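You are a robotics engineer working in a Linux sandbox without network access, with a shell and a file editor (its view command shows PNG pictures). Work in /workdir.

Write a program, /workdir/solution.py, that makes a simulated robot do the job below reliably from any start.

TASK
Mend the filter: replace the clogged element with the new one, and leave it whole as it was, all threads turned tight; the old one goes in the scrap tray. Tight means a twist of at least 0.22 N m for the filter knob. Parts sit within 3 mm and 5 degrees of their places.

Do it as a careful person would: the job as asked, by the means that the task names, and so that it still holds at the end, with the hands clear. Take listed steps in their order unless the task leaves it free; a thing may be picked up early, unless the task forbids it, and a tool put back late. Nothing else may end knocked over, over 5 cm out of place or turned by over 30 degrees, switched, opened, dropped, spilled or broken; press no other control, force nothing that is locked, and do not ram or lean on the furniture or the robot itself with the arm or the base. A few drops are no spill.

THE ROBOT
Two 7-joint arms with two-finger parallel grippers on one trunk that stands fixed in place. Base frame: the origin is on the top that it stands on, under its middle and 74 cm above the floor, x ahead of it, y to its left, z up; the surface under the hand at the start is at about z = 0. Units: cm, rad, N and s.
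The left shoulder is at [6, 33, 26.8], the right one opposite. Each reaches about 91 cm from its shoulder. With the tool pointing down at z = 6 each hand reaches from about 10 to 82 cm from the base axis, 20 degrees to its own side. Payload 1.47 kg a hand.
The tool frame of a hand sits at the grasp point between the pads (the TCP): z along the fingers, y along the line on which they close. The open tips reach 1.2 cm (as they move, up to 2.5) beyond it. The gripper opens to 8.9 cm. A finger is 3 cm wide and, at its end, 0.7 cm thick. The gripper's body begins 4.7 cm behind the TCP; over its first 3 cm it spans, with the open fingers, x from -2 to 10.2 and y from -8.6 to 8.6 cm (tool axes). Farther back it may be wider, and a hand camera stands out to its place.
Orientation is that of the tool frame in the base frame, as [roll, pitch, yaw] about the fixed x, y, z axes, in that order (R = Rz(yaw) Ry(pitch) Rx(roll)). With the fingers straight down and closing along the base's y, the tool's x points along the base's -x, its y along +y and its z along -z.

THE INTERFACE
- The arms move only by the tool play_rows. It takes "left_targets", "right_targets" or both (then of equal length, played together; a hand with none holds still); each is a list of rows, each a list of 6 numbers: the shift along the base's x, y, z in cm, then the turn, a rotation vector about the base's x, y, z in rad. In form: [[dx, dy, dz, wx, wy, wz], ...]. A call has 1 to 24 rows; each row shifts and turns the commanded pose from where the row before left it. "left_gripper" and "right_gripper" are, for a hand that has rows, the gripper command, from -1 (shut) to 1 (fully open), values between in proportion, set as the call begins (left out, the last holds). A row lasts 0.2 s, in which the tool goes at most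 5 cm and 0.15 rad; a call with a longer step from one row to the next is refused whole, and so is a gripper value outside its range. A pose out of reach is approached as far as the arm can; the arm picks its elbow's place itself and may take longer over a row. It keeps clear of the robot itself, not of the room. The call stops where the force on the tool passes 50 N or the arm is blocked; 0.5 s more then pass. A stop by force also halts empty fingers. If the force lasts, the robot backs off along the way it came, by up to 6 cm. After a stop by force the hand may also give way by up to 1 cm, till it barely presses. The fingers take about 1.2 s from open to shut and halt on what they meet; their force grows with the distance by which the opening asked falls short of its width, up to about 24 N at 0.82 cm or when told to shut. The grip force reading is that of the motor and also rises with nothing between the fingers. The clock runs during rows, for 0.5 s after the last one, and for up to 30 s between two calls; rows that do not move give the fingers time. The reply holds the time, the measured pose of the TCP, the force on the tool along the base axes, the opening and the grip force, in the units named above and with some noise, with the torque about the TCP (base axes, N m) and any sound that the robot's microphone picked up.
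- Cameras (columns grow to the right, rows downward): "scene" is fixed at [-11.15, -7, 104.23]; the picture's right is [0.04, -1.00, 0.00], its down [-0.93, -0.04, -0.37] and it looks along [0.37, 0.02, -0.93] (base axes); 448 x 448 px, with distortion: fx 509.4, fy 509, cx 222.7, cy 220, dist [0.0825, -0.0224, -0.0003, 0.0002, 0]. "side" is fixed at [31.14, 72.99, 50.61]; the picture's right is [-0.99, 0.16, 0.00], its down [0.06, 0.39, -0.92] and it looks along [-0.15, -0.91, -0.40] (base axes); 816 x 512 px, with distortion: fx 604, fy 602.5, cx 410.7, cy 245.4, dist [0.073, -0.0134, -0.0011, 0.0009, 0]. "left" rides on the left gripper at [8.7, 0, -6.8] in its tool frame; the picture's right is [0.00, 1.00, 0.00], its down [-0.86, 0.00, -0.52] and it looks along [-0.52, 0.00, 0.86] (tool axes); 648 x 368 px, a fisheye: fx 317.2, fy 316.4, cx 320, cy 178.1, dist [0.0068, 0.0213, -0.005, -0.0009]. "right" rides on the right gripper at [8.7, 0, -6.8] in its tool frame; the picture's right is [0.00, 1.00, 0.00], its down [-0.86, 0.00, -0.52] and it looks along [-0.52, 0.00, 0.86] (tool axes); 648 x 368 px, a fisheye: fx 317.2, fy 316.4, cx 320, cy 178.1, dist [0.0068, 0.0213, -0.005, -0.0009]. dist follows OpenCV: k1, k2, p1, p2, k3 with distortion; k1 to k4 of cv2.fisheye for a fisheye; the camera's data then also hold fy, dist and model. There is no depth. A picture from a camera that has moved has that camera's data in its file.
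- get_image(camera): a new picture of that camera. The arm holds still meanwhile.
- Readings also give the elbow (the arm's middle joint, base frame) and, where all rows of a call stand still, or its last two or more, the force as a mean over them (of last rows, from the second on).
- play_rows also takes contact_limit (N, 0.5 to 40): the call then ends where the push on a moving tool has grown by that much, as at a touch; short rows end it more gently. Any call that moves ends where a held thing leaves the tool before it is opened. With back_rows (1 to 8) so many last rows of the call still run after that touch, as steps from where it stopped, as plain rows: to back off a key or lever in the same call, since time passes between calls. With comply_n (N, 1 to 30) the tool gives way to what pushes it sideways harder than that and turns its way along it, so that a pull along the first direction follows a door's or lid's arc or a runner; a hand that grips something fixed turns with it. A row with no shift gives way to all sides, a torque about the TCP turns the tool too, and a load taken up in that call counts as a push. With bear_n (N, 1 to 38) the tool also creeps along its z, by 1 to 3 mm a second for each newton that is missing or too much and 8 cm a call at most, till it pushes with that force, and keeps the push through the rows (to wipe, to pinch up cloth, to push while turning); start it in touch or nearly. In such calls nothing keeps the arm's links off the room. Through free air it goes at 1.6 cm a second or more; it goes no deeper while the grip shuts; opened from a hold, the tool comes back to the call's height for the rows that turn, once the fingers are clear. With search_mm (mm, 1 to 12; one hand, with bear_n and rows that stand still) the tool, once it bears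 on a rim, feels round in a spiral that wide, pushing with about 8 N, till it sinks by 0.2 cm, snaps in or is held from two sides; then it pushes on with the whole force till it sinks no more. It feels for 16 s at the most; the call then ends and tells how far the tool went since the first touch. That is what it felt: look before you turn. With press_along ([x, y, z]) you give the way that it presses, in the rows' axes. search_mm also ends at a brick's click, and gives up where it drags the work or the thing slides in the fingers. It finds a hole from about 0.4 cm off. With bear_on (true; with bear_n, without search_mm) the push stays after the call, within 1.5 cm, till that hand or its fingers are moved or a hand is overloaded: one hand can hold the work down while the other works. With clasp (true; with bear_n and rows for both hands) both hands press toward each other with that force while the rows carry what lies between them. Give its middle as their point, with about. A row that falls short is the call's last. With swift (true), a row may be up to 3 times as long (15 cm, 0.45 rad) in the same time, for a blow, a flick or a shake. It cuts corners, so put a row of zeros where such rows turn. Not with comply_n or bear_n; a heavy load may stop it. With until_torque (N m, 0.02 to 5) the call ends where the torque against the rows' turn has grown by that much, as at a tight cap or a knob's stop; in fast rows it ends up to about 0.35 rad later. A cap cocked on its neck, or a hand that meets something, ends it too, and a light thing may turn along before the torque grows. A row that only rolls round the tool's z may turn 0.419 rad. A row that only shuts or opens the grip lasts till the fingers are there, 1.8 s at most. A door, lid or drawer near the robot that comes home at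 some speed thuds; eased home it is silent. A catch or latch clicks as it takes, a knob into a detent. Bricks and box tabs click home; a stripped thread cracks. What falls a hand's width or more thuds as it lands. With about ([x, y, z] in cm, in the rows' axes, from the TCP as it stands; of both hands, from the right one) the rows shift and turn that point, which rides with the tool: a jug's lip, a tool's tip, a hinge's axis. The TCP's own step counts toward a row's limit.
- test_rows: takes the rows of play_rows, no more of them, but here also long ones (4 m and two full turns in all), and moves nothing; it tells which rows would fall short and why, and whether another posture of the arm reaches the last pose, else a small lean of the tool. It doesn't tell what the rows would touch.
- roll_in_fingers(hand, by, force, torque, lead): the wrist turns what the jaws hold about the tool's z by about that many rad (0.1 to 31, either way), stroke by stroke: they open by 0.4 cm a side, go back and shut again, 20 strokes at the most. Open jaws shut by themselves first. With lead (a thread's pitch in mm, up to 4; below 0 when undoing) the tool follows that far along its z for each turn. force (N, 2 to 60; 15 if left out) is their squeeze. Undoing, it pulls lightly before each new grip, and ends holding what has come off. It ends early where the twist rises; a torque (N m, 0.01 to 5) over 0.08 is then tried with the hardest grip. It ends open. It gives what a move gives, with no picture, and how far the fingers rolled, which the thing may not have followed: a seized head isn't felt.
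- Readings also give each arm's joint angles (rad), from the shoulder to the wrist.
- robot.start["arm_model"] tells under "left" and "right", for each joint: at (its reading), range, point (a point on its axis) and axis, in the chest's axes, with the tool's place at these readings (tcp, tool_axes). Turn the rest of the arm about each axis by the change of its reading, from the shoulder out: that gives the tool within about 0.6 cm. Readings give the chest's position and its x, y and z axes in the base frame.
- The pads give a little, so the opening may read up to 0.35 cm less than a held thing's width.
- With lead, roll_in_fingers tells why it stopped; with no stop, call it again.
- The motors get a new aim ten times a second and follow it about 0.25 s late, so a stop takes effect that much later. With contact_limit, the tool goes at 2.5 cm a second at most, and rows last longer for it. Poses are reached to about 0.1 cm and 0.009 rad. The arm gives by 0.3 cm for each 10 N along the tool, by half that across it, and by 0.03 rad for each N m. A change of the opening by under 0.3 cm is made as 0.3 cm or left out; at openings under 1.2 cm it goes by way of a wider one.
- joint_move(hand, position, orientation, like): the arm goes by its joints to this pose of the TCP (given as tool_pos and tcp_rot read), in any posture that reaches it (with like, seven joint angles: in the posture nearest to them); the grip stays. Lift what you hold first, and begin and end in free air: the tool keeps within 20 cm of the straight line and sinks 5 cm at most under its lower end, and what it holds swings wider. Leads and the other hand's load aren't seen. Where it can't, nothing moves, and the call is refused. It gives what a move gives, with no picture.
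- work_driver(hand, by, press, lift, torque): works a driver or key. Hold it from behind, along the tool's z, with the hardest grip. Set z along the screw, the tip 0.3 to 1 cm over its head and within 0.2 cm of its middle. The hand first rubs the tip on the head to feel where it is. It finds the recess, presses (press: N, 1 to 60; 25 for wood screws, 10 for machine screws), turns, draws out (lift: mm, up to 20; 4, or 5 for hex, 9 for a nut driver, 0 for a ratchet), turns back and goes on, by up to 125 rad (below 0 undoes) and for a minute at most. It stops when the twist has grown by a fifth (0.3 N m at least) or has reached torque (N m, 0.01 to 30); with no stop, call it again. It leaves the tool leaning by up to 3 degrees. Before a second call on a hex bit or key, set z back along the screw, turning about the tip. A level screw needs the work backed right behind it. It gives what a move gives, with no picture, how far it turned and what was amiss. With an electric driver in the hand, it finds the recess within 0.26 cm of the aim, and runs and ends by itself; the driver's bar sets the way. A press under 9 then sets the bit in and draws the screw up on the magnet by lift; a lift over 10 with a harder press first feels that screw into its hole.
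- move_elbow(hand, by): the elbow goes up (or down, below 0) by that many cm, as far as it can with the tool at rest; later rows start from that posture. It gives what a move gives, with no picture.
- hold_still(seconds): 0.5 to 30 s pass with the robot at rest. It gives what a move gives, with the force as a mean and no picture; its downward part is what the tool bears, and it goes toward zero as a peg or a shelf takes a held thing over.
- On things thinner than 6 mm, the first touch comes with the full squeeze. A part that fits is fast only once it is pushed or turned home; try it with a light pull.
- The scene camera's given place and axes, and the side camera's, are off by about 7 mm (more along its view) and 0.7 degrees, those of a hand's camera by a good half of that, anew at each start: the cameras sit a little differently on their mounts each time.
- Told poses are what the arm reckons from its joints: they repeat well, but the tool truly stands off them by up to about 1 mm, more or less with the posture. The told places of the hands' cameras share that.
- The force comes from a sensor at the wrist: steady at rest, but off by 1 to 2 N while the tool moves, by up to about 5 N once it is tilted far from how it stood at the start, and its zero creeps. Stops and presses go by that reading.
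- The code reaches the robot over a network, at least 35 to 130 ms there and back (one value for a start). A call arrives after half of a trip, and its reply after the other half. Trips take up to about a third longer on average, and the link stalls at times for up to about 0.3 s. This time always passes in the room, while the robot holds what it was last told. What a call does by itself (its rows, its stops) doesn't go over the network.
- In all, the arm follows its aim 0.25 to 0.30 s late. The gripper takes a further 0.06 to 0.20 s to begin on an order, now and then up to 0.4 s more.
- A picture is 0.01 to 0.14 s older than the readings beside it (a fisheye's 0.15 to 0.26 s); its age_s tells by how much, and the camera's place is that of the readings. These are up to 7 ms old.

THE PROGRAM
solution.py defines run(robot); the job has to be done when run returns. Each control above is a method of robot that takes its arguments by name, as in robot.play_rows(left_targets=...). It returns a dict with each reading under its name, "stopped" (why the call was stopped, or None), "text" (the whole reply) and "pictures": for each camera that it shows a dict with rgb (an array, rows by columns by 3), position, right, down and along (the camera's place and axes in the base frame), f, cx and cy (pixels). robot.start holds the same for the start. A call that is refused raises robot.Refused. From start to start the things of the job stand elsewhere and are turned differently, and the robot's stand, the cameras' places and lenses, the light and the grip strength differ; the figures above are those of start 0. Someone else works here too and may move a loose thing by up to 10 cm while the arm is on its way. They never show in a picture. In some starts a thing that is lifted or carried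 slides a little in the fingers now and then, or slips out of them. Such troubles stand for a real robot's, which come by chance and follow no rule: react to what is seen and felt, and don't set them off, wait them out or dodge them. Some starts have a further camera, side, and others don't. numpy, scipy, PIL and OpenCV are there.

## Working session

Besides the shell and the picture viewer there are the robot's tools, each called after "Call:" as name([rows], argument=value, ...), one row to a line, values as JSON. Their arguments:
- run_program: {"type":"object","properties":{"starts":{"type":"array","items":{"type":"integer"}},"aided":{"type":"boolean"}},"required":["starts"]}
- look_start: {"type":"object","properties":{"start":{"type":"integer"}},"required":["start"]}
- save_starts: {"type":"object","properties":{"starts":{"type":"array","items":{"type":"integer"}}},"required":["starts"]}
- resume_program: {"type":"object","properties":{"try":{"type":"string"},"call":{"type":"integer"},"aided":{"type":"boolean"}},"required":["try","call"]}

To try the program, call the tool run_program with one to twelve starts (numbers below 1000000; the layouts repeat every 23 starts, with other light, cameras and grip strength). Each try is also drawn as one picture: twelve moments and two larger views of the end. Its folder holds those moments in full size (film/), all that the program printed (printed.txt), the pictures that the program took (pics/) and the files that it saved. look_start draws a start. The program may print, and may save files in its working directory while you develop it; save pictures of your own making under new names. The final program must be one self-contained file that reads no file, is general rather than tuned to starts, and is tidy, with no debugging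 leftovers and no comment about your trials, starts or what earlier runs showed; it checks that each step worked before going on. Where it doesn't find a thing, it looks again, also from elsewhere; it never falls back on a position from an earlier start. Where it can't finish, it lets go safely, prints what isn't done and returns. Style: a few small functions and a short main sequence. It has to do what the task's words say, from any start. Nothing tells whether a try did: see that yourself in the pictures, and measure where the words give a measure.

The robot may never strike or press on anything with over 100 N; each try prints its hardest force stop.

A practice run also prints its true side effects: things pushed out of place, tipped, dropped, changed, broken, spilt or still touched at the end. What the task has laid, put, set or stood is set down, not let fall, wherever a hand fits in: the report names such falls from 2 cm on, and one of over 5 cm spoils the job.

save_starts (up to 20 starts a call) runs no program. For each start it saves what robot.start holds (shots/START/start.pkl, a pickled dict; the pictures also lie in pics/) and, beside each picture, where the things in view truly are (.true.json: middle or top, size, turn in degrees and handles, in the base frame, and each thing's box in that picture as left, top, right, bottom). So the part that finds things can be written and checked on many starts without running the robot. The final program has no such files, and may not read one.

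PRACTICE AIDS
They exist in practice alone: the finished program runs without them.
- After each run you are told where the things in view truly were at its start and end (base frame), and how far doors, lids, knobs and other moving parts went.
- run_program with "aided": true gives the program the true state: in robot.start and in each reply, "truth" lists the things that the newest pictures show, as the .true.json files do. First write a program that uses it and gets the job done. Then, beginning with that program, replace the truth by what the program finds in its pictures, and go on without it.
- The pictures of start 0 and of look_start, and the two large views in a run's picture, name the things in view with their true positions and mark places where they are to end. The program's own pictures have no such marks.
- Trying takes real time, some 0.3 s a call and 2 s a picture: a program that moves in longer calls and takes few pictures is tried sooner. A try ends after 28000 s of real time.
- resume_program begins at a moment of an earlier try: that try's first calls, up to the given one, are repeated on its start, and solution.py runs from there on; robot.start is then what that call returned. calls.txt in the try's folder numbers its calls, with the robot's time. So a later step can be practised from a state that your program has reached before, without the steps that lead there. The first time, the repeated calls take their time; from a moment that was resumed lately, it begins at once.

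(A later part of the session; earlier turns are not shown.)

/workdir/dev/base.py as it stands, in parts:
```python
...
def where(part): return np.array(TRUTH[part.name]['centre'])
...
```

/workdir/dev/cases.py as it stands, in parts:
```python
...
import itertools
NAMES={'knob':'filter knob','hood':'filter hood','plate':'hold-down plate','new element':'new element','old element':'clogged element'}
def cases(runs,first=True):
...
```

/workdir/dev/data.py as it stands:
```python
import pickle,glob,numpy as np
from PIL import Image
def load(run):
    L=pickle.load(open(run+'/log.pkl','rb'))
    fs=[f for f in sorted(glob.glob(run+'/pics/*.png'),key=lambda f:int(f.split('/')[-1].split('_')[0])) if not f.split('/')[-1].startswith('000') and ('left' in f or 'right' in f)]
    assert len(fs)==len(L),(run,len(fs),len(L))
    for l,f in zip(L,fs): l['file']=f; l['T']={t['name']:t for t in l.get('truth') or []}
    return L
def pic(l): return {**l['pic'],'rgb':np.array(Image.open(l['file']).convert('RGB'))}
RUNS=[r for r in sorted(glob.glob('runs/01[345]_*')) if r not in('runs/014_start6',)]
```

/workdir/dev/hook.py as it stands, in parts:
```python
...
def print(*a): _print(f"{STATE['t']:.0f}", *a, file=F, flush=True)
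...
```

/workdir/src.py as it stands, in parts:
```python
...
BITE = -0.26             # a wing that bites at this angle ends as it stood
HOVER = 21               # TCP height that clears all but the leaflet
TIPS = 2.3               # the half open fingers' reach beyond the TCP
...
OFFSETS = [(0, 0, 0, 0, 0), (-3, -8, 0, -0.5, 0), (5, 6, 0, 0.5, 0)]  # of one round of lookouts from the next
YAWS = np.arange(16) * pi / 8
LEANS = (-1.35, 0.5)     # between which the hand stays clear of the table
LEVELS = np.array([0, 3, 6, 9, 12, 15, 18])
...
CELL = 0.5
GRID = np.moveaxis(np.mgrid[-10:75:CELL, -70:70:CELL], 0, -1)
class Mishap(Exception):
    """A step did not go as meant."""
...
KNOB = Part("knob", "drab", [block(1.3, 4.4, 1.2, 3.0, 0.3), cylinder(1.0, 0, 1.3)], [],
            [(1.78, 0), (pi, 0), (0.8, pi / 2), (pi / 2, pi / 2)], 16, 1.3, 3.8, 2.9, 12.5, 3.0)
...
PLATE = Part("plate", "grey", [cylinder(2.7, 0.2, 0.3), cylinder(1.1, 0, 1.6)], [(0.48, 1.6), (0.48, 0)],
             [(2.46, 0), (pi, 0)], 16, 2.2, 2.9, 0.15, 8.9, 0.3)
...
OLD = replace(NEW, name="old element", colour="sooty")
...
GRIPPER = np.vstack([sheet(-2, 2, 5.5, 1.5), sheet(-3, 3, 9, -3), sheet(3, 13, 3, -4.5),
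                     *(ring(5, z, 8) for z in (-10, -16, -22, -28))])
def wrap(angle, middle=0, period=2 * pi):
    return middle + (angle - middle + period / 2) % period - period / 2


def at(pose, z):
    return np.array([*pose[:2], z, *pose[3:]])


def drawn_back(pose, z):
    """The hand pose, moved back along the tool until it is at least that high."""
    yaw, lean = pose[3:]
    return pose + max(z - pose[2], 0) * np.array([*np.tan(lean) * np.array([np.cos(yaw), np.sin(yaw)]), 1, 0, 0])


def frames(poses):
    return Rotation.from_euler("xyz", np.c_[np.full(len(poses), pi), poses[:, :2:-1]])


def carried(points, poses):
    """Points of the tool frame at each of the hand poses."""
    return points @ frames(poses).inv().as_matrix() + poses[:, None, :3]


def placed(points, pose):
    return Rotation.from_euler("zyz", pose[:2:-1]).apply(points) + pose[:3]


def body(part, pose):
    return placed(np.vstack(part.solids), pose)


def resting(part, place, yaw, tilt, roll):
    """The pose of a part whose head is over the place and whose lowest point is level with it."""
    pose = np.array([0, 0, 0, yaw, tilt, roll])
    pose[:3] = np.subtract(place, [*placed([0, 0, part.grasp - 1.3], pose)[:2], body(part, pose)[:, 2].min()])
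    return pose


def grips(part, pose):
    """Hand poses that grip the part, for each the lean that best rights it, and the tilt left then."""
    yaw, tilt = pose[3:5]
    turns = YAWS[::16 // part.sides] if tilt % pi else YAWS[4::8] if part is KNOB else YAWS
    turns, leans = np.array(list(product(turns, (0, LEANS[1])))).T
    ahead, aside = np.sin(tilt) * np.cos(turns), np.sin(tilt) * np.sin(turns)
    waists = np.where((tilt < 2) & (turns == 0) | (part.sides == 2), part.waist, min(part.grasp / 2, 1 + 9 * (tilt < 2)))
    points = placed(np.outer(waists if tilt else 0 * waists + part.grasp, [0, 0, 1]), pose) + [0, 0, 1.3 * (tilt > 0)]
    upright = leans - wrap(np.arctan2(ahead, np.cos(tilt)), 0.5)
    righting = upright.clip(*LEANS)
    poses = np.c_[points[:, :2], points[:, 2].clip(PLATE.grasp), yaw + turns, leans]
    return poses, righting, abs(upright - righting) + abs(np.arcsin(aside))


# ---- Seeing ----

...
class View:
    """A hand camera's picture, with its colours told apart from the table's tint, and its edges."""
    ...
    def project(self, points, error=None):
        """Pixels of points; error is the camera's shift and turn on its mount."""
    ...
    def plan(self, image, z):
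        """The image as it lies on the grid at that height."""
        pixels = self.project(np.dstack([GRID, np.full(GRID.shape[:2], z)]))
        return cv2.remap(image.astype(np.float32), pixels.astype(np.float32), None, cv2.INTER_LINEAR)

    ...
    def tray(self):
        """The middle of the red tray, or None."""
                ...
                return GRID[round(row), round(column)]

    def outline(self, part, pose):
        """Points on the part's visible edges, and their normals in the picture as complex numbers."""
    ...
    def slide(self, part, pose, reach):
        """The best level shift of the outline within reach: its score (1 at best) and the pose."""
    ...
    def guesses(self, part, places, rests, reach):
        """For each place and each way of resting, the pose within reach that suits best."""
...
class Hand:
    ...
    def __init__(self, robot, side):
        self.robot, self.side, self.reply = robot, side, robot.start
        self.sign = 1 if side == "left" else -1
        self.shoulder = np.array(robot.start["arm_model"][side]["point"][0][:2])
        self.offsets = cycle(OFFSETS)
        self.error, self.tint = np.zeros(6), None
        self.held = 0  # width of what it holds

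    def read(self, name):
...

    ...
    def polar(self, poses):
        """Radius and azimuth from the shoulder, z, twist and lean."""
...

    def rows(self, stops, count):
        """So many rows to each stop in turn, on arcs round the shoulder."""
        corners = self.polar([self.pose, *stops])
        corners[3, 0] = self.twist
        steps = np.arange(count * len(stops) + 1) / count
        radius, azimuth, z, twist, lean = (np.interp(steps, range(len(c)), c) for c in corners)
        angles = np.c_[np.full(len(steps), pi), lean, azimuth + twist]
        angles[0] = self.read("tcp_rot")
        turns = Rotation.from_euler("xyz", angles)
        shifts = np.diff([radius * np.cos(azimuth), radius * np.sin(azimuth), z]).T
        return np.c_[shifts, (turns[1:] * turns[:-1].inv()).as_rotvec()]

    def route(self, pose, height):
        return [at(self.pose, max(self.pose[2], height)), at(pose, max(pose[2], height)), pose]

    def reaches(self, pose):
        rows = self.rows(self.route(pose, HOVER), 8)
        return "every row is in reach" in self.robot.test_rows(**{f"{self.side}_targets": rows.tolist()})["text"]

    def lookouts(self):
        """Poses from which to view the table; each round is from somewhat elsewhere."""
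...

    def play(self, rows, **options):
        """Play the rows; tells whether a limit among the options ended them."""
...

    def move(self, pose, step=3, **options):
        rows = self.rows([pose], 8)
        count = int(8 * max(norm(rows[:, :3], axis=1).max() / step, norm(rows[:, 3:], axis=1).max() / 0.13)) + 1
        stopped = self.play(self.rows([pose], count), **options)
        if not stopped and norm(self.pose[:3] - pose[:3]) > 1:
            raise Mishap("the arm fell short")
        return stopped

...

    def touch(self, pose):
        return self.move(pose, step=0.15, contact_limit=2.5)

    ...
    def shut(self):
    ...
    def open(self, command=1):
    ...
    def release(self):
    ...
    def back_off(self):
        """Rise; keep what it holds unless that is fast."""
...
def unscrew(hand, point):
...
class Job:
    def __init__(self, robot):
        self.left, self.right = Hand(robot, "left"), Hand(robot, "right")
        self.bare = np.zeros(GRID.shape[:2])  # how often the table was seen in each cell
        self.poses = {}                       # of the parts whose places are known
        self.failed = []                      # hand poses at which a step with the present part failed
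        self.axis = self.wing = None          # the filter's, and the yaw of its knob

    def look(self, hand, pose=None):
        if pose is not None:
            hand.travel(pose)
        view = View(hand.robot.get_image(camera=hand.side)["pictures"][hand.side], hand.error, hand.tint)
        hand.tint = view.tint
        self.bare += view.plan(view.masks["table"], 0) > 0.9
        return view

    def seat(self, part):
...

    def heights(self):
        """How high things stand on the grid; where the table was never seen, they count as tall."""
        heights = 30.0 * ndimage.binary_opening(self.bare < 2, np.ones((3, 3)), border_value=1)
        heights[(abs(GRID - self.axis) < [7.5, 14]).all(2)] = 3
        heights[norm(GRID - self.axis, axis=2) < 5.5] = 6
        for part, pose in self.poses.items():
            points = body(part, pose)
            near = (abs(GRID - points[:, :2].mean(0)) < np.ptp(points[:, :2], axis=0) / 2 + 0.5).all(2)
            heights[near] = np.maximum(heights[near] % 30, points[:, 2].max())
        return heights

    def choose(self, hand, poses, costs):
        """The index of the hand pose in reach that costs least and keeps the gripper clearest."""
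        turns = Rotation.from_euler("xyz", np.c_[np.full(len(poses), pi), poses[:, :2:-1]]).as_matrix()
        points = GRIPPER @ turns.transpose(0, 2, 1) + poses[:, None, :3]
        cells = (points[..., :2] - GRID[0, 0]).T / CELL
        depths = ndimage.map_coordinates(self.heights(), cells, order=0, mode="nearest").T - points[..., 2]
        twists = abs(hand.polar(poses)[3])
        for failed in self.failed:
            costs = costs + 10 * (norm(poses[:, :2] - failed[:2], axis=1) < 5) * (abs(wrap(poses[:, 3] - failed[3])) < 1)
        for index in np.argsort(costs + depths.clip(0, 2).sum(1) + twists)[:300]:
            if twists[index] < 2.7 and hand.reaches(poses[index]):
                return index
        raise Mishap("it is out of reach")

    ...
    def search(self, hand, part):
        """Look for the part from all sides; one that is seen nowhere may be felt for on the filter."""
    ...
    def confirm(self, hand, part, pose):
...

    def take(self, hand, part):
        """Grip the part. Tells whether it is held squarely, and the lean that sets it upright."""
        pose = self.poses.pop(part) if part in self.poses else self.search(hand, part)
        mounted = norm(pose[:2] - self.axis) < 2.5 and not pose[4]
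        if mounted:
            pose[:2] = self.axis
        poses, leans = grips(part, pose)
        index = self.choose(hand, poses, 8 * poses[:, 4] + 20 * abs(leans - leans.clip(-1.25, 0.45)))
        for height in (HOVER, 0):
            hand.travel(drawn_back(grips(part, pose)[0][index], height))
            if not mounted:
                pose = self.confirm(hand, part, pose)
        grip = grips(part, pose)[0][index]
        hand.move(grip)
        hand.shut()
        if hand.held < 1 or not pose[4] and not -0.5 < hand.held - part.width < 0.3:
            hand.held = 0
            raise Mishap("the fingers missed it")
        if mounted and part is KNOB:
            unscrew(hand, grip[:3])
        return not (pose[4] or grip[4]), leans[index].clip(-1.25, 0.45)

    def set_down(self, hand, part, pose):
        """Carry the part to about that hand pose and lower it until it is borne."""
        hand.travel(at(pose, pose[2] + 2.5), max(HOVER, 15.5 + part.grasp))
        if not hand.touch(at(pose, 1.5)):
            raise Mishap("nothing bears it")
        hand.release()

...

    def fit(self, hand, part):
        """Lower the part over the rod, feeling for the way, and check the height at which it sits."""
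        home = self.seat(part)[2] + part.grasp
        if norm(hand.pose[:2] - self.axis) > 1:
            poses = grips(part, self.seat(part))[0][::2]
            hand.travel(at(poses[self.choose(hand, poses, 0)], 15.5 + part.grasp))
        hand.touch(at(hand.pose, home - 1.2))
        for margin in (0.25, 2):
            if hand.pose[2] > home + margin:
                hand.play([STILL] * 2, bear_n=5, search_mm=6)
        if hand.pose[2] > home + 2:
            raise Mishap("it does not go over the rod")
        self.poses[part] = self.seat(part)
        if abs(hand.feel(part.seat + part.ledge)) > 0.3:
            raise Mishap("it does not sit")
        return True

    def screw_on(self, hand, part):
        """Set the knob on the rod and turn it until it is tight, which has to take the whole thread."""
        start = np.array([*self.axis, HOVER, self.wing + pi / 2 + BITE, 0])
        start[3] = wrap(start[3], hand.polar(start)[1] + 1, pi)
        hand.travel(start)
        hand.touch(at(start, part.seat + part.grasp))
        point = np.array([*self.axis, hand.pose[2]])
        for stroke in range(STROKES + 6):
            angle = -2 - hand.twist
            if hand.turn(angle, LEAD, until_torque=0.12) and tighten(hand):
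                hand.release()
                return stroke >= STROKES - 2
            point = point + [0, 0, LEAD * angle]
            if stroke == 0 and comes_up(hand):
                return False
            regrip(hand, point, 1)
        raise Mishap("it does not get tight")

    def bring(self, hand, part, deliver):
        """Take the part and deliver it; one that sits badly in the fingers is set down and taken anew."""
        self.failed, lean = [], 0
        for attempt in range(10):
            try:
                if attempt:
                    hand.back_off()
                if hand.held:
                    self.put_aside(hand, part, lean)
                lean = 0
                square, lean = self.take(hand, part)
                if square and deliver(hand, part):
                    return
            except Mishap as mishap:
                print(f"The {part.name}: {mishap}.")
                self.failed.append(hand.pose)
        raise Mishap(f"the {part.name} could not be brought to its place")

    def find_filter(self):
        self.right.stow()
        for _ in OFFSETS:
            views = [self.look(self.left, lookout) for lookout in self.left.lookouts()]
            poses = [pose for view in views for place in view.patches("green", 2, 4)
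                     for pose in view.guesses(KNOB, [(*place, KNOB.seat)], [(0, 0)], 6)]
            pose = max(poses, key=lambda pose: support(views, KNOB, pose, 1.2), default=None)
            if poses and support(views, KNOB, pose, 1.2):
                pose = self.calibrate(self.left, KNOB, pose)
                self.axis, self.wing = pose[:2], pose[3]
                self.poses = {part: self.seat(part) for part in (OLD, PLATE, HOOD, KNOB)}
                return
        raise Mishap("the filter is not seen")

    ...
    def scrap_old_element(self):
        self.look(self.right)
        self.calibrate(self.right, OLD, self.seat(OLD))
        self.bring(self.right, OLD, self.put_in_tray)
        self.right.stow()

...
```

```bash
cd /workdir; python - <<'E'
s=open('src.py').read()
def rep(a,b,n=1):
    global s
    assert s.count(a)==n,(a,s.count(a))
    s=s.replace(a,b)
def between(a,b,new):
    global s
    i=s.index(a); j=s.index(b,i); s=s[:i]+new+s[j:]
between('def grips(part, pose):','# ---- Seeing','''def grips(part, pose):
    """Hand poses that grip the part; for each, the lean that best rights it and the tilt left then."""
    yaw, tilt = pose[3:5]
    turns = YAWS[::16 // part.sides] if tilt % pi else YAWS[4::8] if part is KNOB else YAWS
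    turns, leans = np.array(list(product(turns, (0, LEANS[1])))).T
    waist = part.waist if tilt < 2 else min(part.waist, 1)
    x, y, z = placed([0, 0, waist], pose) + [0, 0, 1.3] if tilt else placed([0, 0, part.grasp], pose)
    poses = np.c_[np.tile([x, y, max(z, PLATE.grasp)], (len(turns), 1)), yaw + turns, leans]
    upright = leans - wrap(np.arctan2(np.sin(tilt) * np.cos(turns), np.cos(tilt)), 0.5)
    righting = upright.clip(*LEANS)
    return poses, righting, abs(upright - righting) + abs(np.arcsin(np.sin(tilt) * np.sin(turns)))


''')
between('    def rows(self, stops, count):','    def route(','''    def arc(self, stops, count):
        """The hand's pose, and so many more to each stop in turn, on arcs round the shoulder."""
        corners = self.polar([self.pose, *stops])
        corners[3, 0] = self.twist
        steps = np.arange(count * len(stops) + 1) / count
        radius, azimuth, z, twist, lean = (np.interp(steps, range(len(c)), c) for c in corners)
        x, y = self.shoulder[:, None] + radius * [np.cos(azimuth), np.sin(azimuth)]
        return np.c_[x, y, z, azimuth + twist, lean]

    def rows(self, path):
        before = Rotation.concatenate([Rotation.from_euler("xyz", self.read("tcp_rot")), frames(path[1:])])[:-1]
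        return np.c_[np.diff(path[:, :3], axis=0), (frames(path[1:]) * before.inv()).as_rotvec()]

    def path(self, pose, step):
        """The arc to the pose in steps that are no longer than that."""
        rows = self.rows(self.arc([pose], 8))
        count = 8 * max(norm(rows[:, :3], axis=1).max() / step, norm(rows[:, 3:], axis=1).max() / 0.13)
        return self.arc([pose], int(count) + 1)

''')
rep("rows = self.rows(self.route(pose, HOVER), 8)","rows = self.rows(self.arc(self.route(pose, HOVER), 8))")
rep('''    def route(self, pose, height):
        return [at(self.pose, max(self.pose[2], height)), at(pose, max(pose[2], height)), pose]
''','''    def route(self, pose):
        return [at(self.pose, max(self.pose[2], HOVER)), at(pose, max(pose[2], HOVER)), pose]
''')
rep("self.route(pose, HOVER), 8","self.route(pose), 8")
between('    def move(self, pose, step=3','    def touch(','''    def follow(self, path, **options):
        stopped = self.play(self.rows(path), **options)
        if not stopped and norm(self.pose[:3] - path[-1, :3]) > 1:
            raise Mishap("the arm fell short")
        return stopped

    def move(self, pose, step=3, **options):
        return self.follow(self.path(pose, step), **options)

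    def lower(self, pose):
        if pose[2] < self.pose[2] - 0.3 and self.move(pose, contact_limit=8):
            raise Mishap("something is in the way")

    def travel(self, pose):
        up, across, down = self.route(pose)
        if up[2] > self.pose[2] + 0.3:
            self.move(up)
        self.move(across)
        self.lower(down)

''')
rep('''        self.held = 0  # width of what it holds
''','''        self.held, self.load = 0, None  # what it holds: its width, and its points in the tool frame
''')
rep('''        self.bare = np.zeros(GRID.shape[:2])  # how often the table was seen in each cell
        self.poses = {}                       # of the parts whose places are known
        self.failed = []                      # hand poses at which a step with the present part failed
        self.axis = self.wing = None          # the filter's, and the yaw of its knob
''','''        self.clear = 0                # how often the table was seen through each cell of each level
        self.poses = {}               # of the parts whose places are known
        self.failed = []              # hand poses at which a step with the present part failed
        self.axis = self.wing = None  # the filter's, and the yaw of its knob
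        self.tray = None              # its middle
''')
rep('''        self.bare += view.plan(view.masks["table"], 0) > 0.9
''','''        self.clear += np.array([view.plan(view.masks["table"], z) > 0.9 for z in LEVELS])
''')
between('    def heights(self):','        twists = abs(','''    def heights(self):
        """How high things stand on the grid; where the table was never seen behind them, they count as tall."""
        heights = ndimage.grey_opening(np.where(self.clear.T >= 2, LEVELS, 30.0).min(2).T, 3)
        heights[norm(GRID - self.axis, axis=2) < 1.5] = ROD
        for part, pose in self.poses.items():
            points = body(part, pose)
            near = (abs(GRID - points[:, :2].mean(0)) < np.ptp(points[:, :2], axis=0) / 2 + 0.5).all(2)
            heights[near] = np.maximum(heights[near], points[:, 2].max())
        return heights

    def depths(self, points, poses, margin=0):
        """How far points of the tool frame come below the tops of things, at each hand pose."""
        heights, points = ndimage.maximum_filter(self.heights(), 1 + int(2 * margin / CELL)), carried(points, poses)
        cells = (points[..., :2] - GRID[0, 0]).T / CELL
        return ndimage.map_coordinates(heights, cells, order=0, mode="nearest").T - points[..., 2]

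    def choose(self, hand, poses, costs):
        """The index of the hand pose in reach that costs least and keeps the gripper clearest."""
''')
rep("costs + depths.clip(0, 2).sum(1) + twists","costs + self.depths(GRIPPER, poses).clip(0, 2).sum(1) + twists")
rep('''HOVER = 21 ''','''ROD = 13.3               # z of the top of the filter's rod
HOVER = 21 ''')
between('    def take(self, hand, part):','    def fit(self','''    def take(self, hand, part, pose):
        """Grip the part. Tells whether it is held squarely, and the lean that sets it upright."""
        mounted = norm(pose[:2] - self.axis) < 2.5 and not pose[4]
        if mounted:
            pose[:3] = self.seat(part)[:3]
        poses, leans, tilts = grips(part, pose)
        index = self.choose(hand, poses, 8 * poses[:, 4] + 15 * tilts)
        for height in (HOVER, 0):
            hand.travel(drawn_back(grips(part, pose)[0][index], height))
            if not mounted:
                pose = self.confirm(hand, part, pose)
        grip = grips(part, pose)[0][index]
        hand.move(grip)
        hand.shut()
        hand.load = frames(grip[None]).apply(body(part, pose) - grip[:3], inverse=True)
        square = not (pose[4] or grip[4])
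        if hand.held < 1 or square and not -0.5 < hand.held - part.width < 0.3:
            hand.held = 0
            raise Mishap("the fingers missed it")
        if mounted and part is KNOB:
            unscrew(hand, grip[:3])
        return square, leans[index]

    def carry(self, hand, pose):
        """Take the load to over that hand pose, no higher than it takes to clear what is on the way."""
        path = hand.path(at(pose, hand.pose[2]), 2)
        points = np.vstack([GRIPPER, *(hand.load * [share, share, 1] for share in (0, 0.5, 1))])
        ceiling = np.maximum(path[:, 2] - carried(hand.load, path)[..., 2].min(1) + ROD + 2, HOVER)
        needed = np.minimum(path[:, 2] + self.depths(points, path, 2).max(1) + 2, ceiling)
        steps = np.arange(len(path))
        path[:, 2] = (needed - 3 * abs(steps - steps[:, None])).max(1)
        hand.move(path[0])
        hand.follow(path)

    def set_down(self, hand, pose):
        """Carry the load to that place and lower it until it is borne."""
        self.carry(hand, pose)
        hand.lower(at(pose, 2 * 0 + pose[2] + 2 - carried(hand.load, pose[None])[..., 2].min()))
        if not hand.touch(at(pose, 1.5)):
            raise Mishap("nothing bears it")
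        hand.release()

    def put_aside(self, hand, part, lean=None):
        """Set the part down on free table: as it stands or, with the forearm out of the way, at that lean."""
        room = ndimage.distance_transform_edt(self.heights() == 0)[::4, ::4] * CELL
        spots = GRID[::4, ::4]
        radius = norm(spots - hand.shoulder, axis=2)
        free = (room > 5) & (radius > (24 if lean is None else 30)) & (radius < 54) & (spots[..., 0] > 15)
        free &= hand.sign * (spots[..., 1] - self.axis[1]) > 10
        costs = 3 * np.maximum(8.5 - room[free], 0) + 0.3 * norm(spots[free] - hand.pose[:2], axis=1)
        poses = np.array([[*spot, part.grasp, yaw, lean or 0] for spot in spots[free] for yaw in YAWS])
        costs = np.repeat(costs, len(YAWS)) + (lean is not None) * 30 * abs(abs(hand.polar(poses)[3]) - 1.7)
        pose = poses[self.choose(hand, poses, costs)]
        self.set_down(hand, pose)
        if lean is None:
            self.poses[part] = np.array([*pose[:2], 0, pose[3] + pi / 2, 0, 0])
        return True

    def find_tray(self, hand):
        for _ in OFFSETS:
            middles = [self.look(hand, lookout).tray() for lookout in hand.lookouts()]
            middles = [middle for middle in middles if middle is not None]
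            if middles:
                self.tray = self.look(hand, np.array([*np.median(middles, axis=0), HOVER + 3, 0, 0])).tray()
            if self.tray is not None:
                return
        raise Mishap("the tray is not seen")

    def put_in_tray(self, hand, part):
        """Set the part down in the tray's middle, and look whether the tray is still round it."""
        place = self.tray
        self.set_down(hand, np.array([*place, part.grasp, 0, hand.pose[4]]))
        self.tray = self.look(hand, np.array([*place, HOVER + 3, 0, 0])).tray()
        if self.tray is None:
            self.find_tray(hand)
        return norm(self.tray - place) < 3.5

''')
rep("hand.travel(at(poses[self.choose(hand, poses, 0)], 15.5 + part.grasp))","""pose = at(poses[self.choose(hand, poses, 0)], ROD + 2 + part.grasp)
            self.carry(hand, pose)
            hand.lower(pose)""")
rep('''        hand.travel(start)
''','''        self.carry(hand, start)
''')
between('    def bring(self','    def find_filter','''    def bring(self, hand, part, deliver):
        """Take the part and deliver it; one that sits badly in the fingers is set down and taken anew."""
        self.failed, lean = [], None
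        for attempt in range(12):
            try:
                if attempt:
                    hand.back_off()
                if hand.held:
                    self.put_aside(hand, part, lean)
                pose = self.poses.pop(part) if part in self.poses else self.search(hand, part)
                if part is OLD and norm(pose[:2] - self.tray) < 6:
                    return
                square, lean = self.take(hand, part, pose)
                if (square or part is OLD) and deliver(hand, part):
                    return
            except Mishap as mishap:
                print(f"The {part.name}: {mishap}.")
                self.failed.append(hand.pose)
        raise Mishap(f"the {part.name} could not be brought to its place")

''')
rep('''        self.look(self.right)
''','''        self.find_tray(self.right)
''')
rep("        return square, leans[index]\n","        return square, None if square else leans[index]\n")
rep("2 * 0 + pose[2] + 2","pose[2] + 2")
open('src.py','w').write(s)
E
cat /tmp/bash_jobs.1000/108f6251fe96/stdout | tail -n +4 | cut -c1-150
```

```text
(no output)
```

```bash
cd /workdir; python - <<'E'
s=open('src.py').read()
def rep(a,b,n=1):
    global s
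    assert s.count(a)==n,(a,s.count(a))
    s=s.replace(a,b)
rep('''            points = body(part, pose)
            near = (abs(GRID - points[:, :2].mean(0)) < np.ptp(points[:, :2], axis=0) / 2 + 0.5).all(2)
            heights[near] = np.maximum(heights[near], points[:, 2].max())
''','''            heights = np.maximum(heights, footprint(part, pose, 0.5) * body(part, pose)[:, 2].max())
''')
rep('''def resting(''','''def footprint(part, pose, margin):
    points = body(part, pose)[:, :2]
    return ((GRID > points.min(0) - margin) & (GRID < points.max(0) + margin)).all(2)


def resting(''')
rep('''        if mounted and part is KNOB:
            unscrew(hand, grip[:3])
''','''        if not mounted:
            self.clear += 2 * footprint(part, pose, 1.5)
        elif part is KNOB:
            unscrew(hand, grip[:3])
''')
rep('''                pose = self.poses.pop(part) if part in self.poses else self.search(hand, part)
''','''                pose, lean = self.poses.pop(part) if part in self.poses else self.search(hand, part), None
''')
open('src.py','w').write(s)
E
cat > dev/hm2.py <<'E'
import sys; sys.path[:0]=['.','dev']
from data import *
import src as S, cv2
ims=[]
for run in sys.argv[1:]:
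    L=load(run); j=S.Job.__new__(S.Job); j.clear=0; j.poses={}; j.axis=np.array(L[0]['T']['filter knob']['centre'][:2]); tint=None
    for l in L[:10]:
        v=S.View(pic(l),np.zeros(6),tint); tint=v.tint
        j.clear+=np.array([v.plan(v.masks['table'],z)>0.9 for z in S.LEVELS])
    h=j.heights()
    im=cv2.applyColorMap((h/30*255).astype(np.uint8),cv2.COLORMAP_TURBO)[::-1,::-1,::-1]
    im=cv2.resize(np.ascontiguousarray(im),None,fx=2,fy=2,interpolation=cv2.INTER_NEAREST)
    for x in range(0,71,10):
        for y in range(-60,61,10): cv2.circle(im,(int((70-y)*4),int((75-x)*4)),2 if x==0 or y==0 else 1,(255,255,255),-1)
    cv2.putText(im,run,(2,12),0,0.4,(255,255,255)); ims.append(im[:,:440])
Image.fromarray(np.vstack([np.hstack(ims[i:i+3]) for i in range(0,len(ims),3)])).save('v/a.png')
E
python dev/hm2.py runs/020_start{0,1,3,4,5,6,7,9,10}
```

```text
(no output)
```

View /workdir/v/a.png

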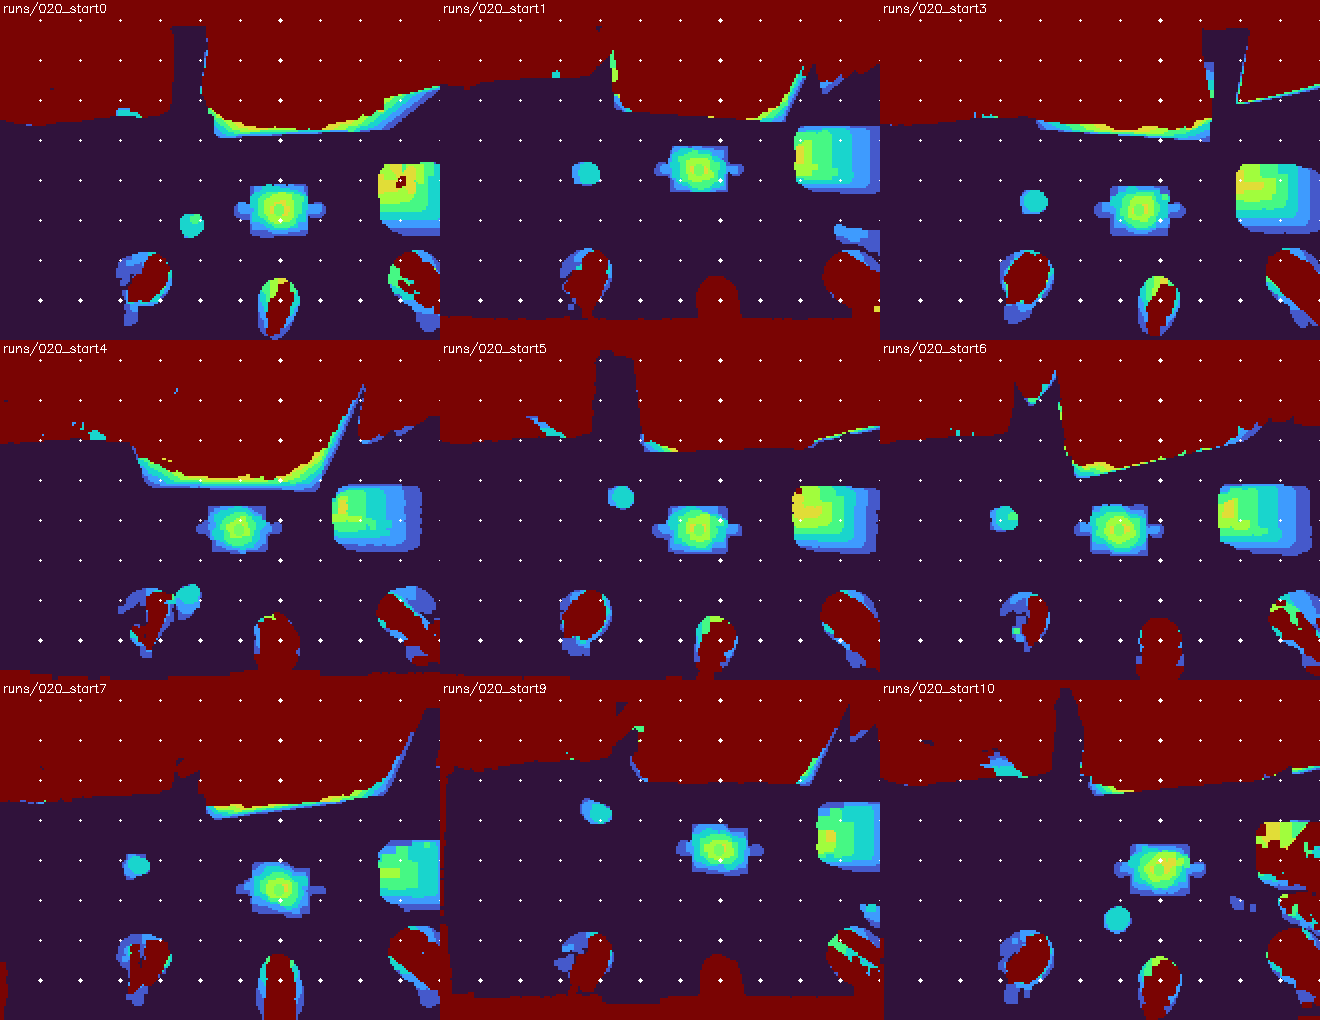

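```bash
cd /workdir; cat /tmp/bash_jobs.1000/108f6251fe96/rc; cat /tmp/bash_jobs.1000/108f6251fe96/stdout | tail -n +4 | cut -c1-170
```

```text
cat: /tmp/bash_jobs.1000/108f6251fe96/rc: No such file or directory
```

```bash
cd /workdir; for i in $(seq 56); do [ -f /tmp/bash_jobs.1000/108f6251fe96/rc ] && break; sleep 10; done; cat /tmp/bash_jobs.1000/108f6251fe96/stdout | tail -n +4 | cut -c1-400
```

```text
24 020_start4 hood [-6.2 43.6  4.2] t90 -> d 1.4 t90 sup 1.44 n 25
25 020_start4 hood [-11.8  47.3   4.5] t0 -> d 48.5 t140 sup 0.63 n 24
29 020_start6 hood [ 4.2 30.3  4.2] t90 -> d 30.6 t0 sup 0.00 n 13
31 020_start6 hood [18.4 14.4  4.7] t148 -> d 23.4 t0 sup 0.00 n 25
39 021_start13 hood [18.4 50.   4.2] t90 -> d 53.3 t0 sup 0.00 n 16
69 021_start15 hood [10.3 14.7  4.2] t90 -> d 17.1 t140 sup 0.49 n 27
75 021_start15 hood [10.6 14.3  4.1] t90 -> d 17.7 t140 sup 0.50 n 28
90 021_start16 hood [28.9 21.8  4.5] t180 -> d 36.2 t0 sup 0.00 n 31
92 021_start17 knob [29.7 19.3  0.9] t102 -> d 31.4 t0 sup 0.54 n 232
94 021_start17 hood [ 2.1 13.6  4.4] t87 -> d 13.8 t0 sup 0.00 n 15
95 021_start17 plate [13.7 12.8  0.8] t0 -> d 19.3 t0 sup 0.82 n 47
101 021_start17 hood [ 2.3 14.1  4.1] t90 -> d 13.5 t140 sup 0.56 n 20
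128 021_start2 hood [-16.9  25.6   4.1] t90 -> d 30.7 t0 sup 0.00 n 25
131 021_start2 old element [12.6 -1.8  2.7] t90 -> d 12.7 t0 sup 0.00 n 22
155 021_start20 knob [20.7 29.1  1. ] t90 -> d 35.7 t0 sup 0.00 n 194
158 021_start21 hood [0.7 1.4 9.4] t30 -> d 1.6 t0 sup 0.00 n 14
168 021_start8 hood [12.8 11.2  4.2] t90 -> d 17.0 t0 sup 0.00 n 31
169 021_start8 plate [ 6.8 -1.1  2.6] t62 -> d 6.9 t0 sup 0.88 n 56
hood 11/12; hood odd 11/23; knob 7/7; knob odd 22/24; new element 32/32; new element odd 5/5; old element 16/16; old element odd 4/5; plate 18/19; plate odd 9/10 | cpu 17.5 max 54 err 0.31
```

```bash
cd /workdir; cat > dev/crops.py <<'E'
import sys; sys.path[:0]=['.','dev']
from data import *
import src as S
C=pickle.load(open('dev/cases.pkl','rb')); rows=[]; R=int(sys.argv[2]) if len(sys.argv)>2 else 70
for i in map(int,sys.argv[1].split(',')):
    c=C[i]; row=[]; row2=[]; print(i,c['run'],c['truth'])
    part={p.name:p for p in (S.KNOB,S.HOOD,S.PLATE,S.NEW,S.OLD)}[c['part']]
    for l in c['views']:
        v=S.View(pic(l),*c['cal']); u,w=v.project(np.array(c['truth']['centre'])).astype(int)
        row.append(np.array(Image.fromarray(v.picture['rgb']).crop((u-R,w-R,u+R,w+R))))
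        m=np.dstack([v.masks[part.colour]*255,v.masks['table']*120,abs(v.edges[:-1,:-1])*255]).astype(np.uint8)
        row2.append(np.array(Image.fromarray(m).crop((u-R,w-R,u+R,w+R))))
    rows.append(np.hstack((row+[row[0]*0]*6)[:6]+(row2+[row[0]*0]*6)[:6]))
Image.fromarray(np.vstack(rows)).save('v/m.png')
E
python dev/crops.py 29,69,94,168,128,90,25,31 | cut -c1-200
```

```text
29 runs/020_start6 {'name': 'filter hood', 'centre': [31.5, 40.3, 4.2], 'size': [8.4, 8.4, 9.0], 'yaw': 10.0, 'tilt': 90, 'foot_top_z': [-1.3, 9.7]}
69 runs/021_start15 {'name': 'filter hood', 'centre': [37.6, 19.7, 4.2], 'size': [8.4, 8.4, 9.0], 'yaw': -54.0, 'tilt': 90, 'foot_top_z': [-0.2, 8.6]}
94 runs/021_start17 {'name': 'filter hood', 'centre': [34.4, 23.6, 4.4], 'size': [8.4, 8.4, 9.0], 'yaw': 157.0, 'tilt': 87, 'foot_top_z': [-1.7, 10.4]}
168 runs/021_start8 {'name': 'filter hood', 'centre': [35.1, 11.2, 4.2], 'size': [8.4, 8.4, 9.0], 'yaw': 101.0, 'tilt': 90, 'foot_top_z': [-0.1, 8.5]}
128 runs/021_start2 {'name': 'filter hood', 'centre': [5.4, 20.6, 4.1], 'size': [8.4, 8.4, 9.0], 'yaw': 157.0, 'tilt': 90, 'foot_top_z': [-1.7, 9.9]}
90 runs/021_start16 {'name': 'filter hood', 'centre': [56.2, 21.8, 4.5], 'size': [8.4, 8.4, 9.0], 'yaw': -115.0, 'tilt': 180, 'foot_top_z': [0.0, 9.1]}
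25 runs/020_start4 {'name': 'filter hood', 'centre': [15.5, 57.3, 4.5], 'size': [8.4, 8.4, 9.0], 'yaw': -28.0, 'tilt': 0, 'foot_top_z': [0.0, 9.1]}
31 runs/020_start6 {'name': 'filter hood', 'centre': [45.7, 24.4, 4.7], 'size': [8.4, 8.4, 9.0], 'yaw': 93.0, 'tilt': 148, 'foot_top_z': [-2.0, 11.5]}
```

View /workdir/v/m.png

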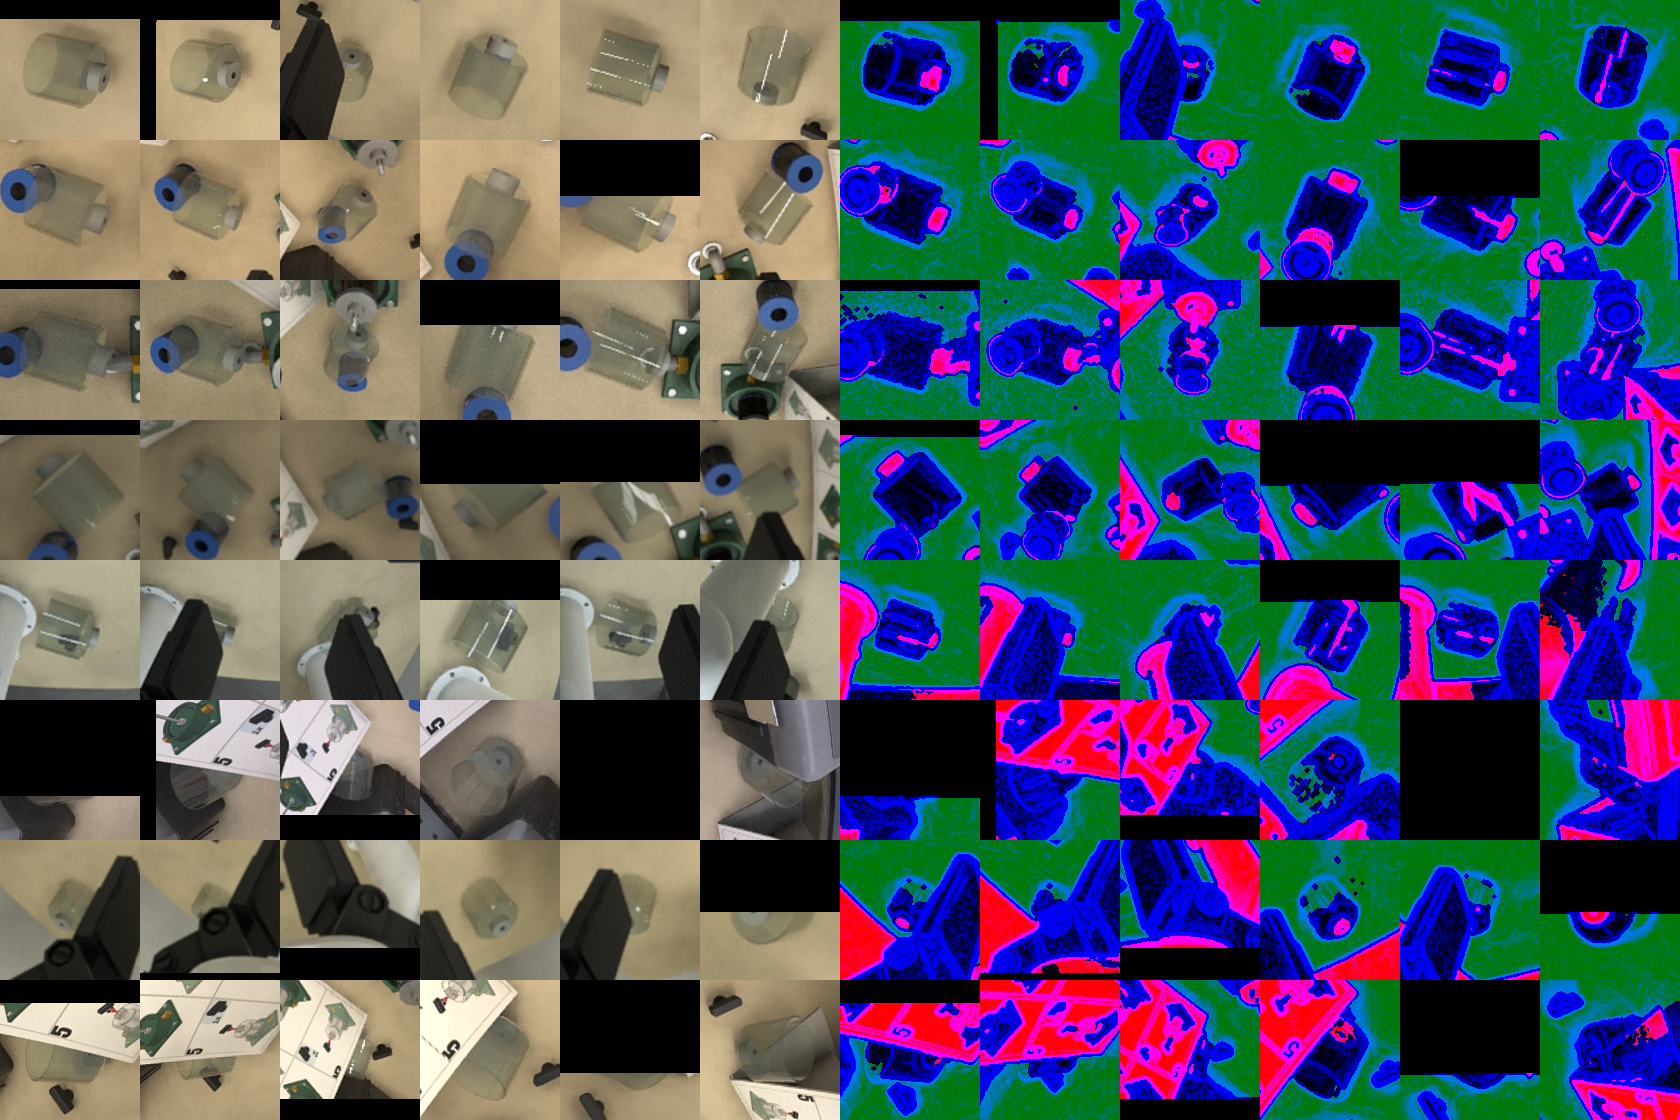

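```bash
cd /workdir; cat > dev/t1.py <<'E'
import sys; sys.path[:0]=['.','dev']
from data import *
import src as S, cv2
C=pickle.load(open('dev/cases.pkl','rb')); ims=[]
for i,k in [(29,4),(29,0),(69,0),(168,0),(69,3),(29,3)]:
    c=C[i]; v=S.View(pic(c['views'][k]),*c['cal'])
    best=max(v.guesses(S.HOOD,[(x+c['truth']['centre'][0],y+c['truth']['centre'][1],0) for x in(-4,0,4) for y in (-4,0,4)],[(np.pi/2,0)],2.5),key=lambda p:v.slide(S.HOOD,p,0)[0],default=None)
    u,w=v.project(np.array(c['truth']['centre'])).astype(int); R=56; Z=5
    im=np.array(Image.fromarray(v.picture['rgb']).crop((u-R,w-R,u+R,w+R)).resize((2*R*Z,)*2,Image.BICUBIC))
    if best is not None:
        print(best.round(2),v.slide(S.HOOD,best,0)[0])
        for p in v.project(S.placed(v.outline(S.HOOD,best)[0],best)): cv2.circle(im,tuple(((p-[u-R,w-R]+.5)*Z).astype(int)),1,(255,0,0),-1)
    ims.append(im)
Image.fromarray(np.vstack([np.hstack(ims[:3]),np.hstack(ims[3:])])).save('v/m.png')
# tint of the body
for i,c in enumerate(C):
    if c['part']!='hood' or c['truth']['centre'][2]>5 or i%2: continue
    out=[]
    for l in c['views'][:4]:
        v=S.View(pic(l),*c['cal']); u,w=v.project(np.array(c['truth']['centre'])-[0,0,2]).astype(int)
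        if not(12<u<636 and 12<w<356): continue
        log=np.log(cv2.GaussianBlur(v.picture['rgb'].astype(np.float32),(0,0),1)+5); hue=-np.diff(log,axis=2)-v.tint; light=log.mean(2); light-=np.median(light[v.masks['table']])
        out.append(np.median(np.dstack([hue,light])[w-10:w+10,u-10:u+10].reshape(-1,3),0).round(2).tolist())
    print(i,c['truth']['tilt'],[[round(x,2) for x in o] for o in out])
E
python dev/t1.py
```

```text
20 0 [[-0.04, 0.03, -0.33], [-0.06, 0.03, -0.34], [-0.05, -0.02, -1.16], [-0.04, 0.02, -0.25]]
24 90 [[-0.08, -0.01, -0.33], [-0.07, 0.0, -0.44], [-0.07, 0.01, -0.38], [-0.08, -0.01, -0.29]]
30 0 [[-0.04, 0.01, -0.27], [-0.03, 0.03, -0.35], [-0.03, 0.04, -0.39], [-0.04, 0.0, -0.16]]
36 0 [[-0.03, 0.0, -0.44], [-0.03, -0.0, -0.42], [-0.04, -0.01, -0.3]]
58 0 [[-0.08, -0.12, -0.3], [-0.08, -0.11, -0.44], [-0.05, -0.04, -0.78]]
82 90 [[-0.08, 0.0, -0.35], [-0.07, -0.0, -0.43], [-0.08, -0.07, -0.35], [-0.08, 0.01, -0.27]]
90 180 [[-0.05, -0.12, -0.12], [-0.07, -0.1, -0.37], [-0.1, -0.07, -0.34]]
94 87 [[-0.09, -0.05, -0.41], [-0.08, -0.03, -0.43], [-0.08, -0.11, -0.41], [-0.09, -0.05, -0.2]]
106 180 [[-0.06, -0.08, -0.37], [-0.07, -0.03, -0.35], [-0.07, -0.03, -0.35], [-0.08, -0.08, -0.34]]
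116 90 [[-0.07, -0.04, -0.36], [-0.07, -0.04, -0.29], [-0.07, -0.04, -0.24]]
128 90 [[-0.09, -0.02, -0.38], [-0.06, -0.06, -0.91], [-0.04, -0.07, -1.32], [-0.09, -0.03, -0.21]]
150 180 [[-0.08, -0.08, -0.46], [-0.08, -0.07, -0.45], [-0.1, -0.13, -0.24]]
152 0 [[-0.07, -0.13, -0.21], [-0.04, -0.01, -0.39], [-0.03, 0.01, -0.47]]
154 0 [[-0.03, 0.01, -0.36], [-0.04, -0.03, -0.1], [-0.04, -0.01, -0.26], [-0.04, -0.0, -0.18]]
168 90 [[-0.09, -0.05, -0.31], [-0.09, -0.05, -0.32], [-0.09, -0.06, -0.33]]
```

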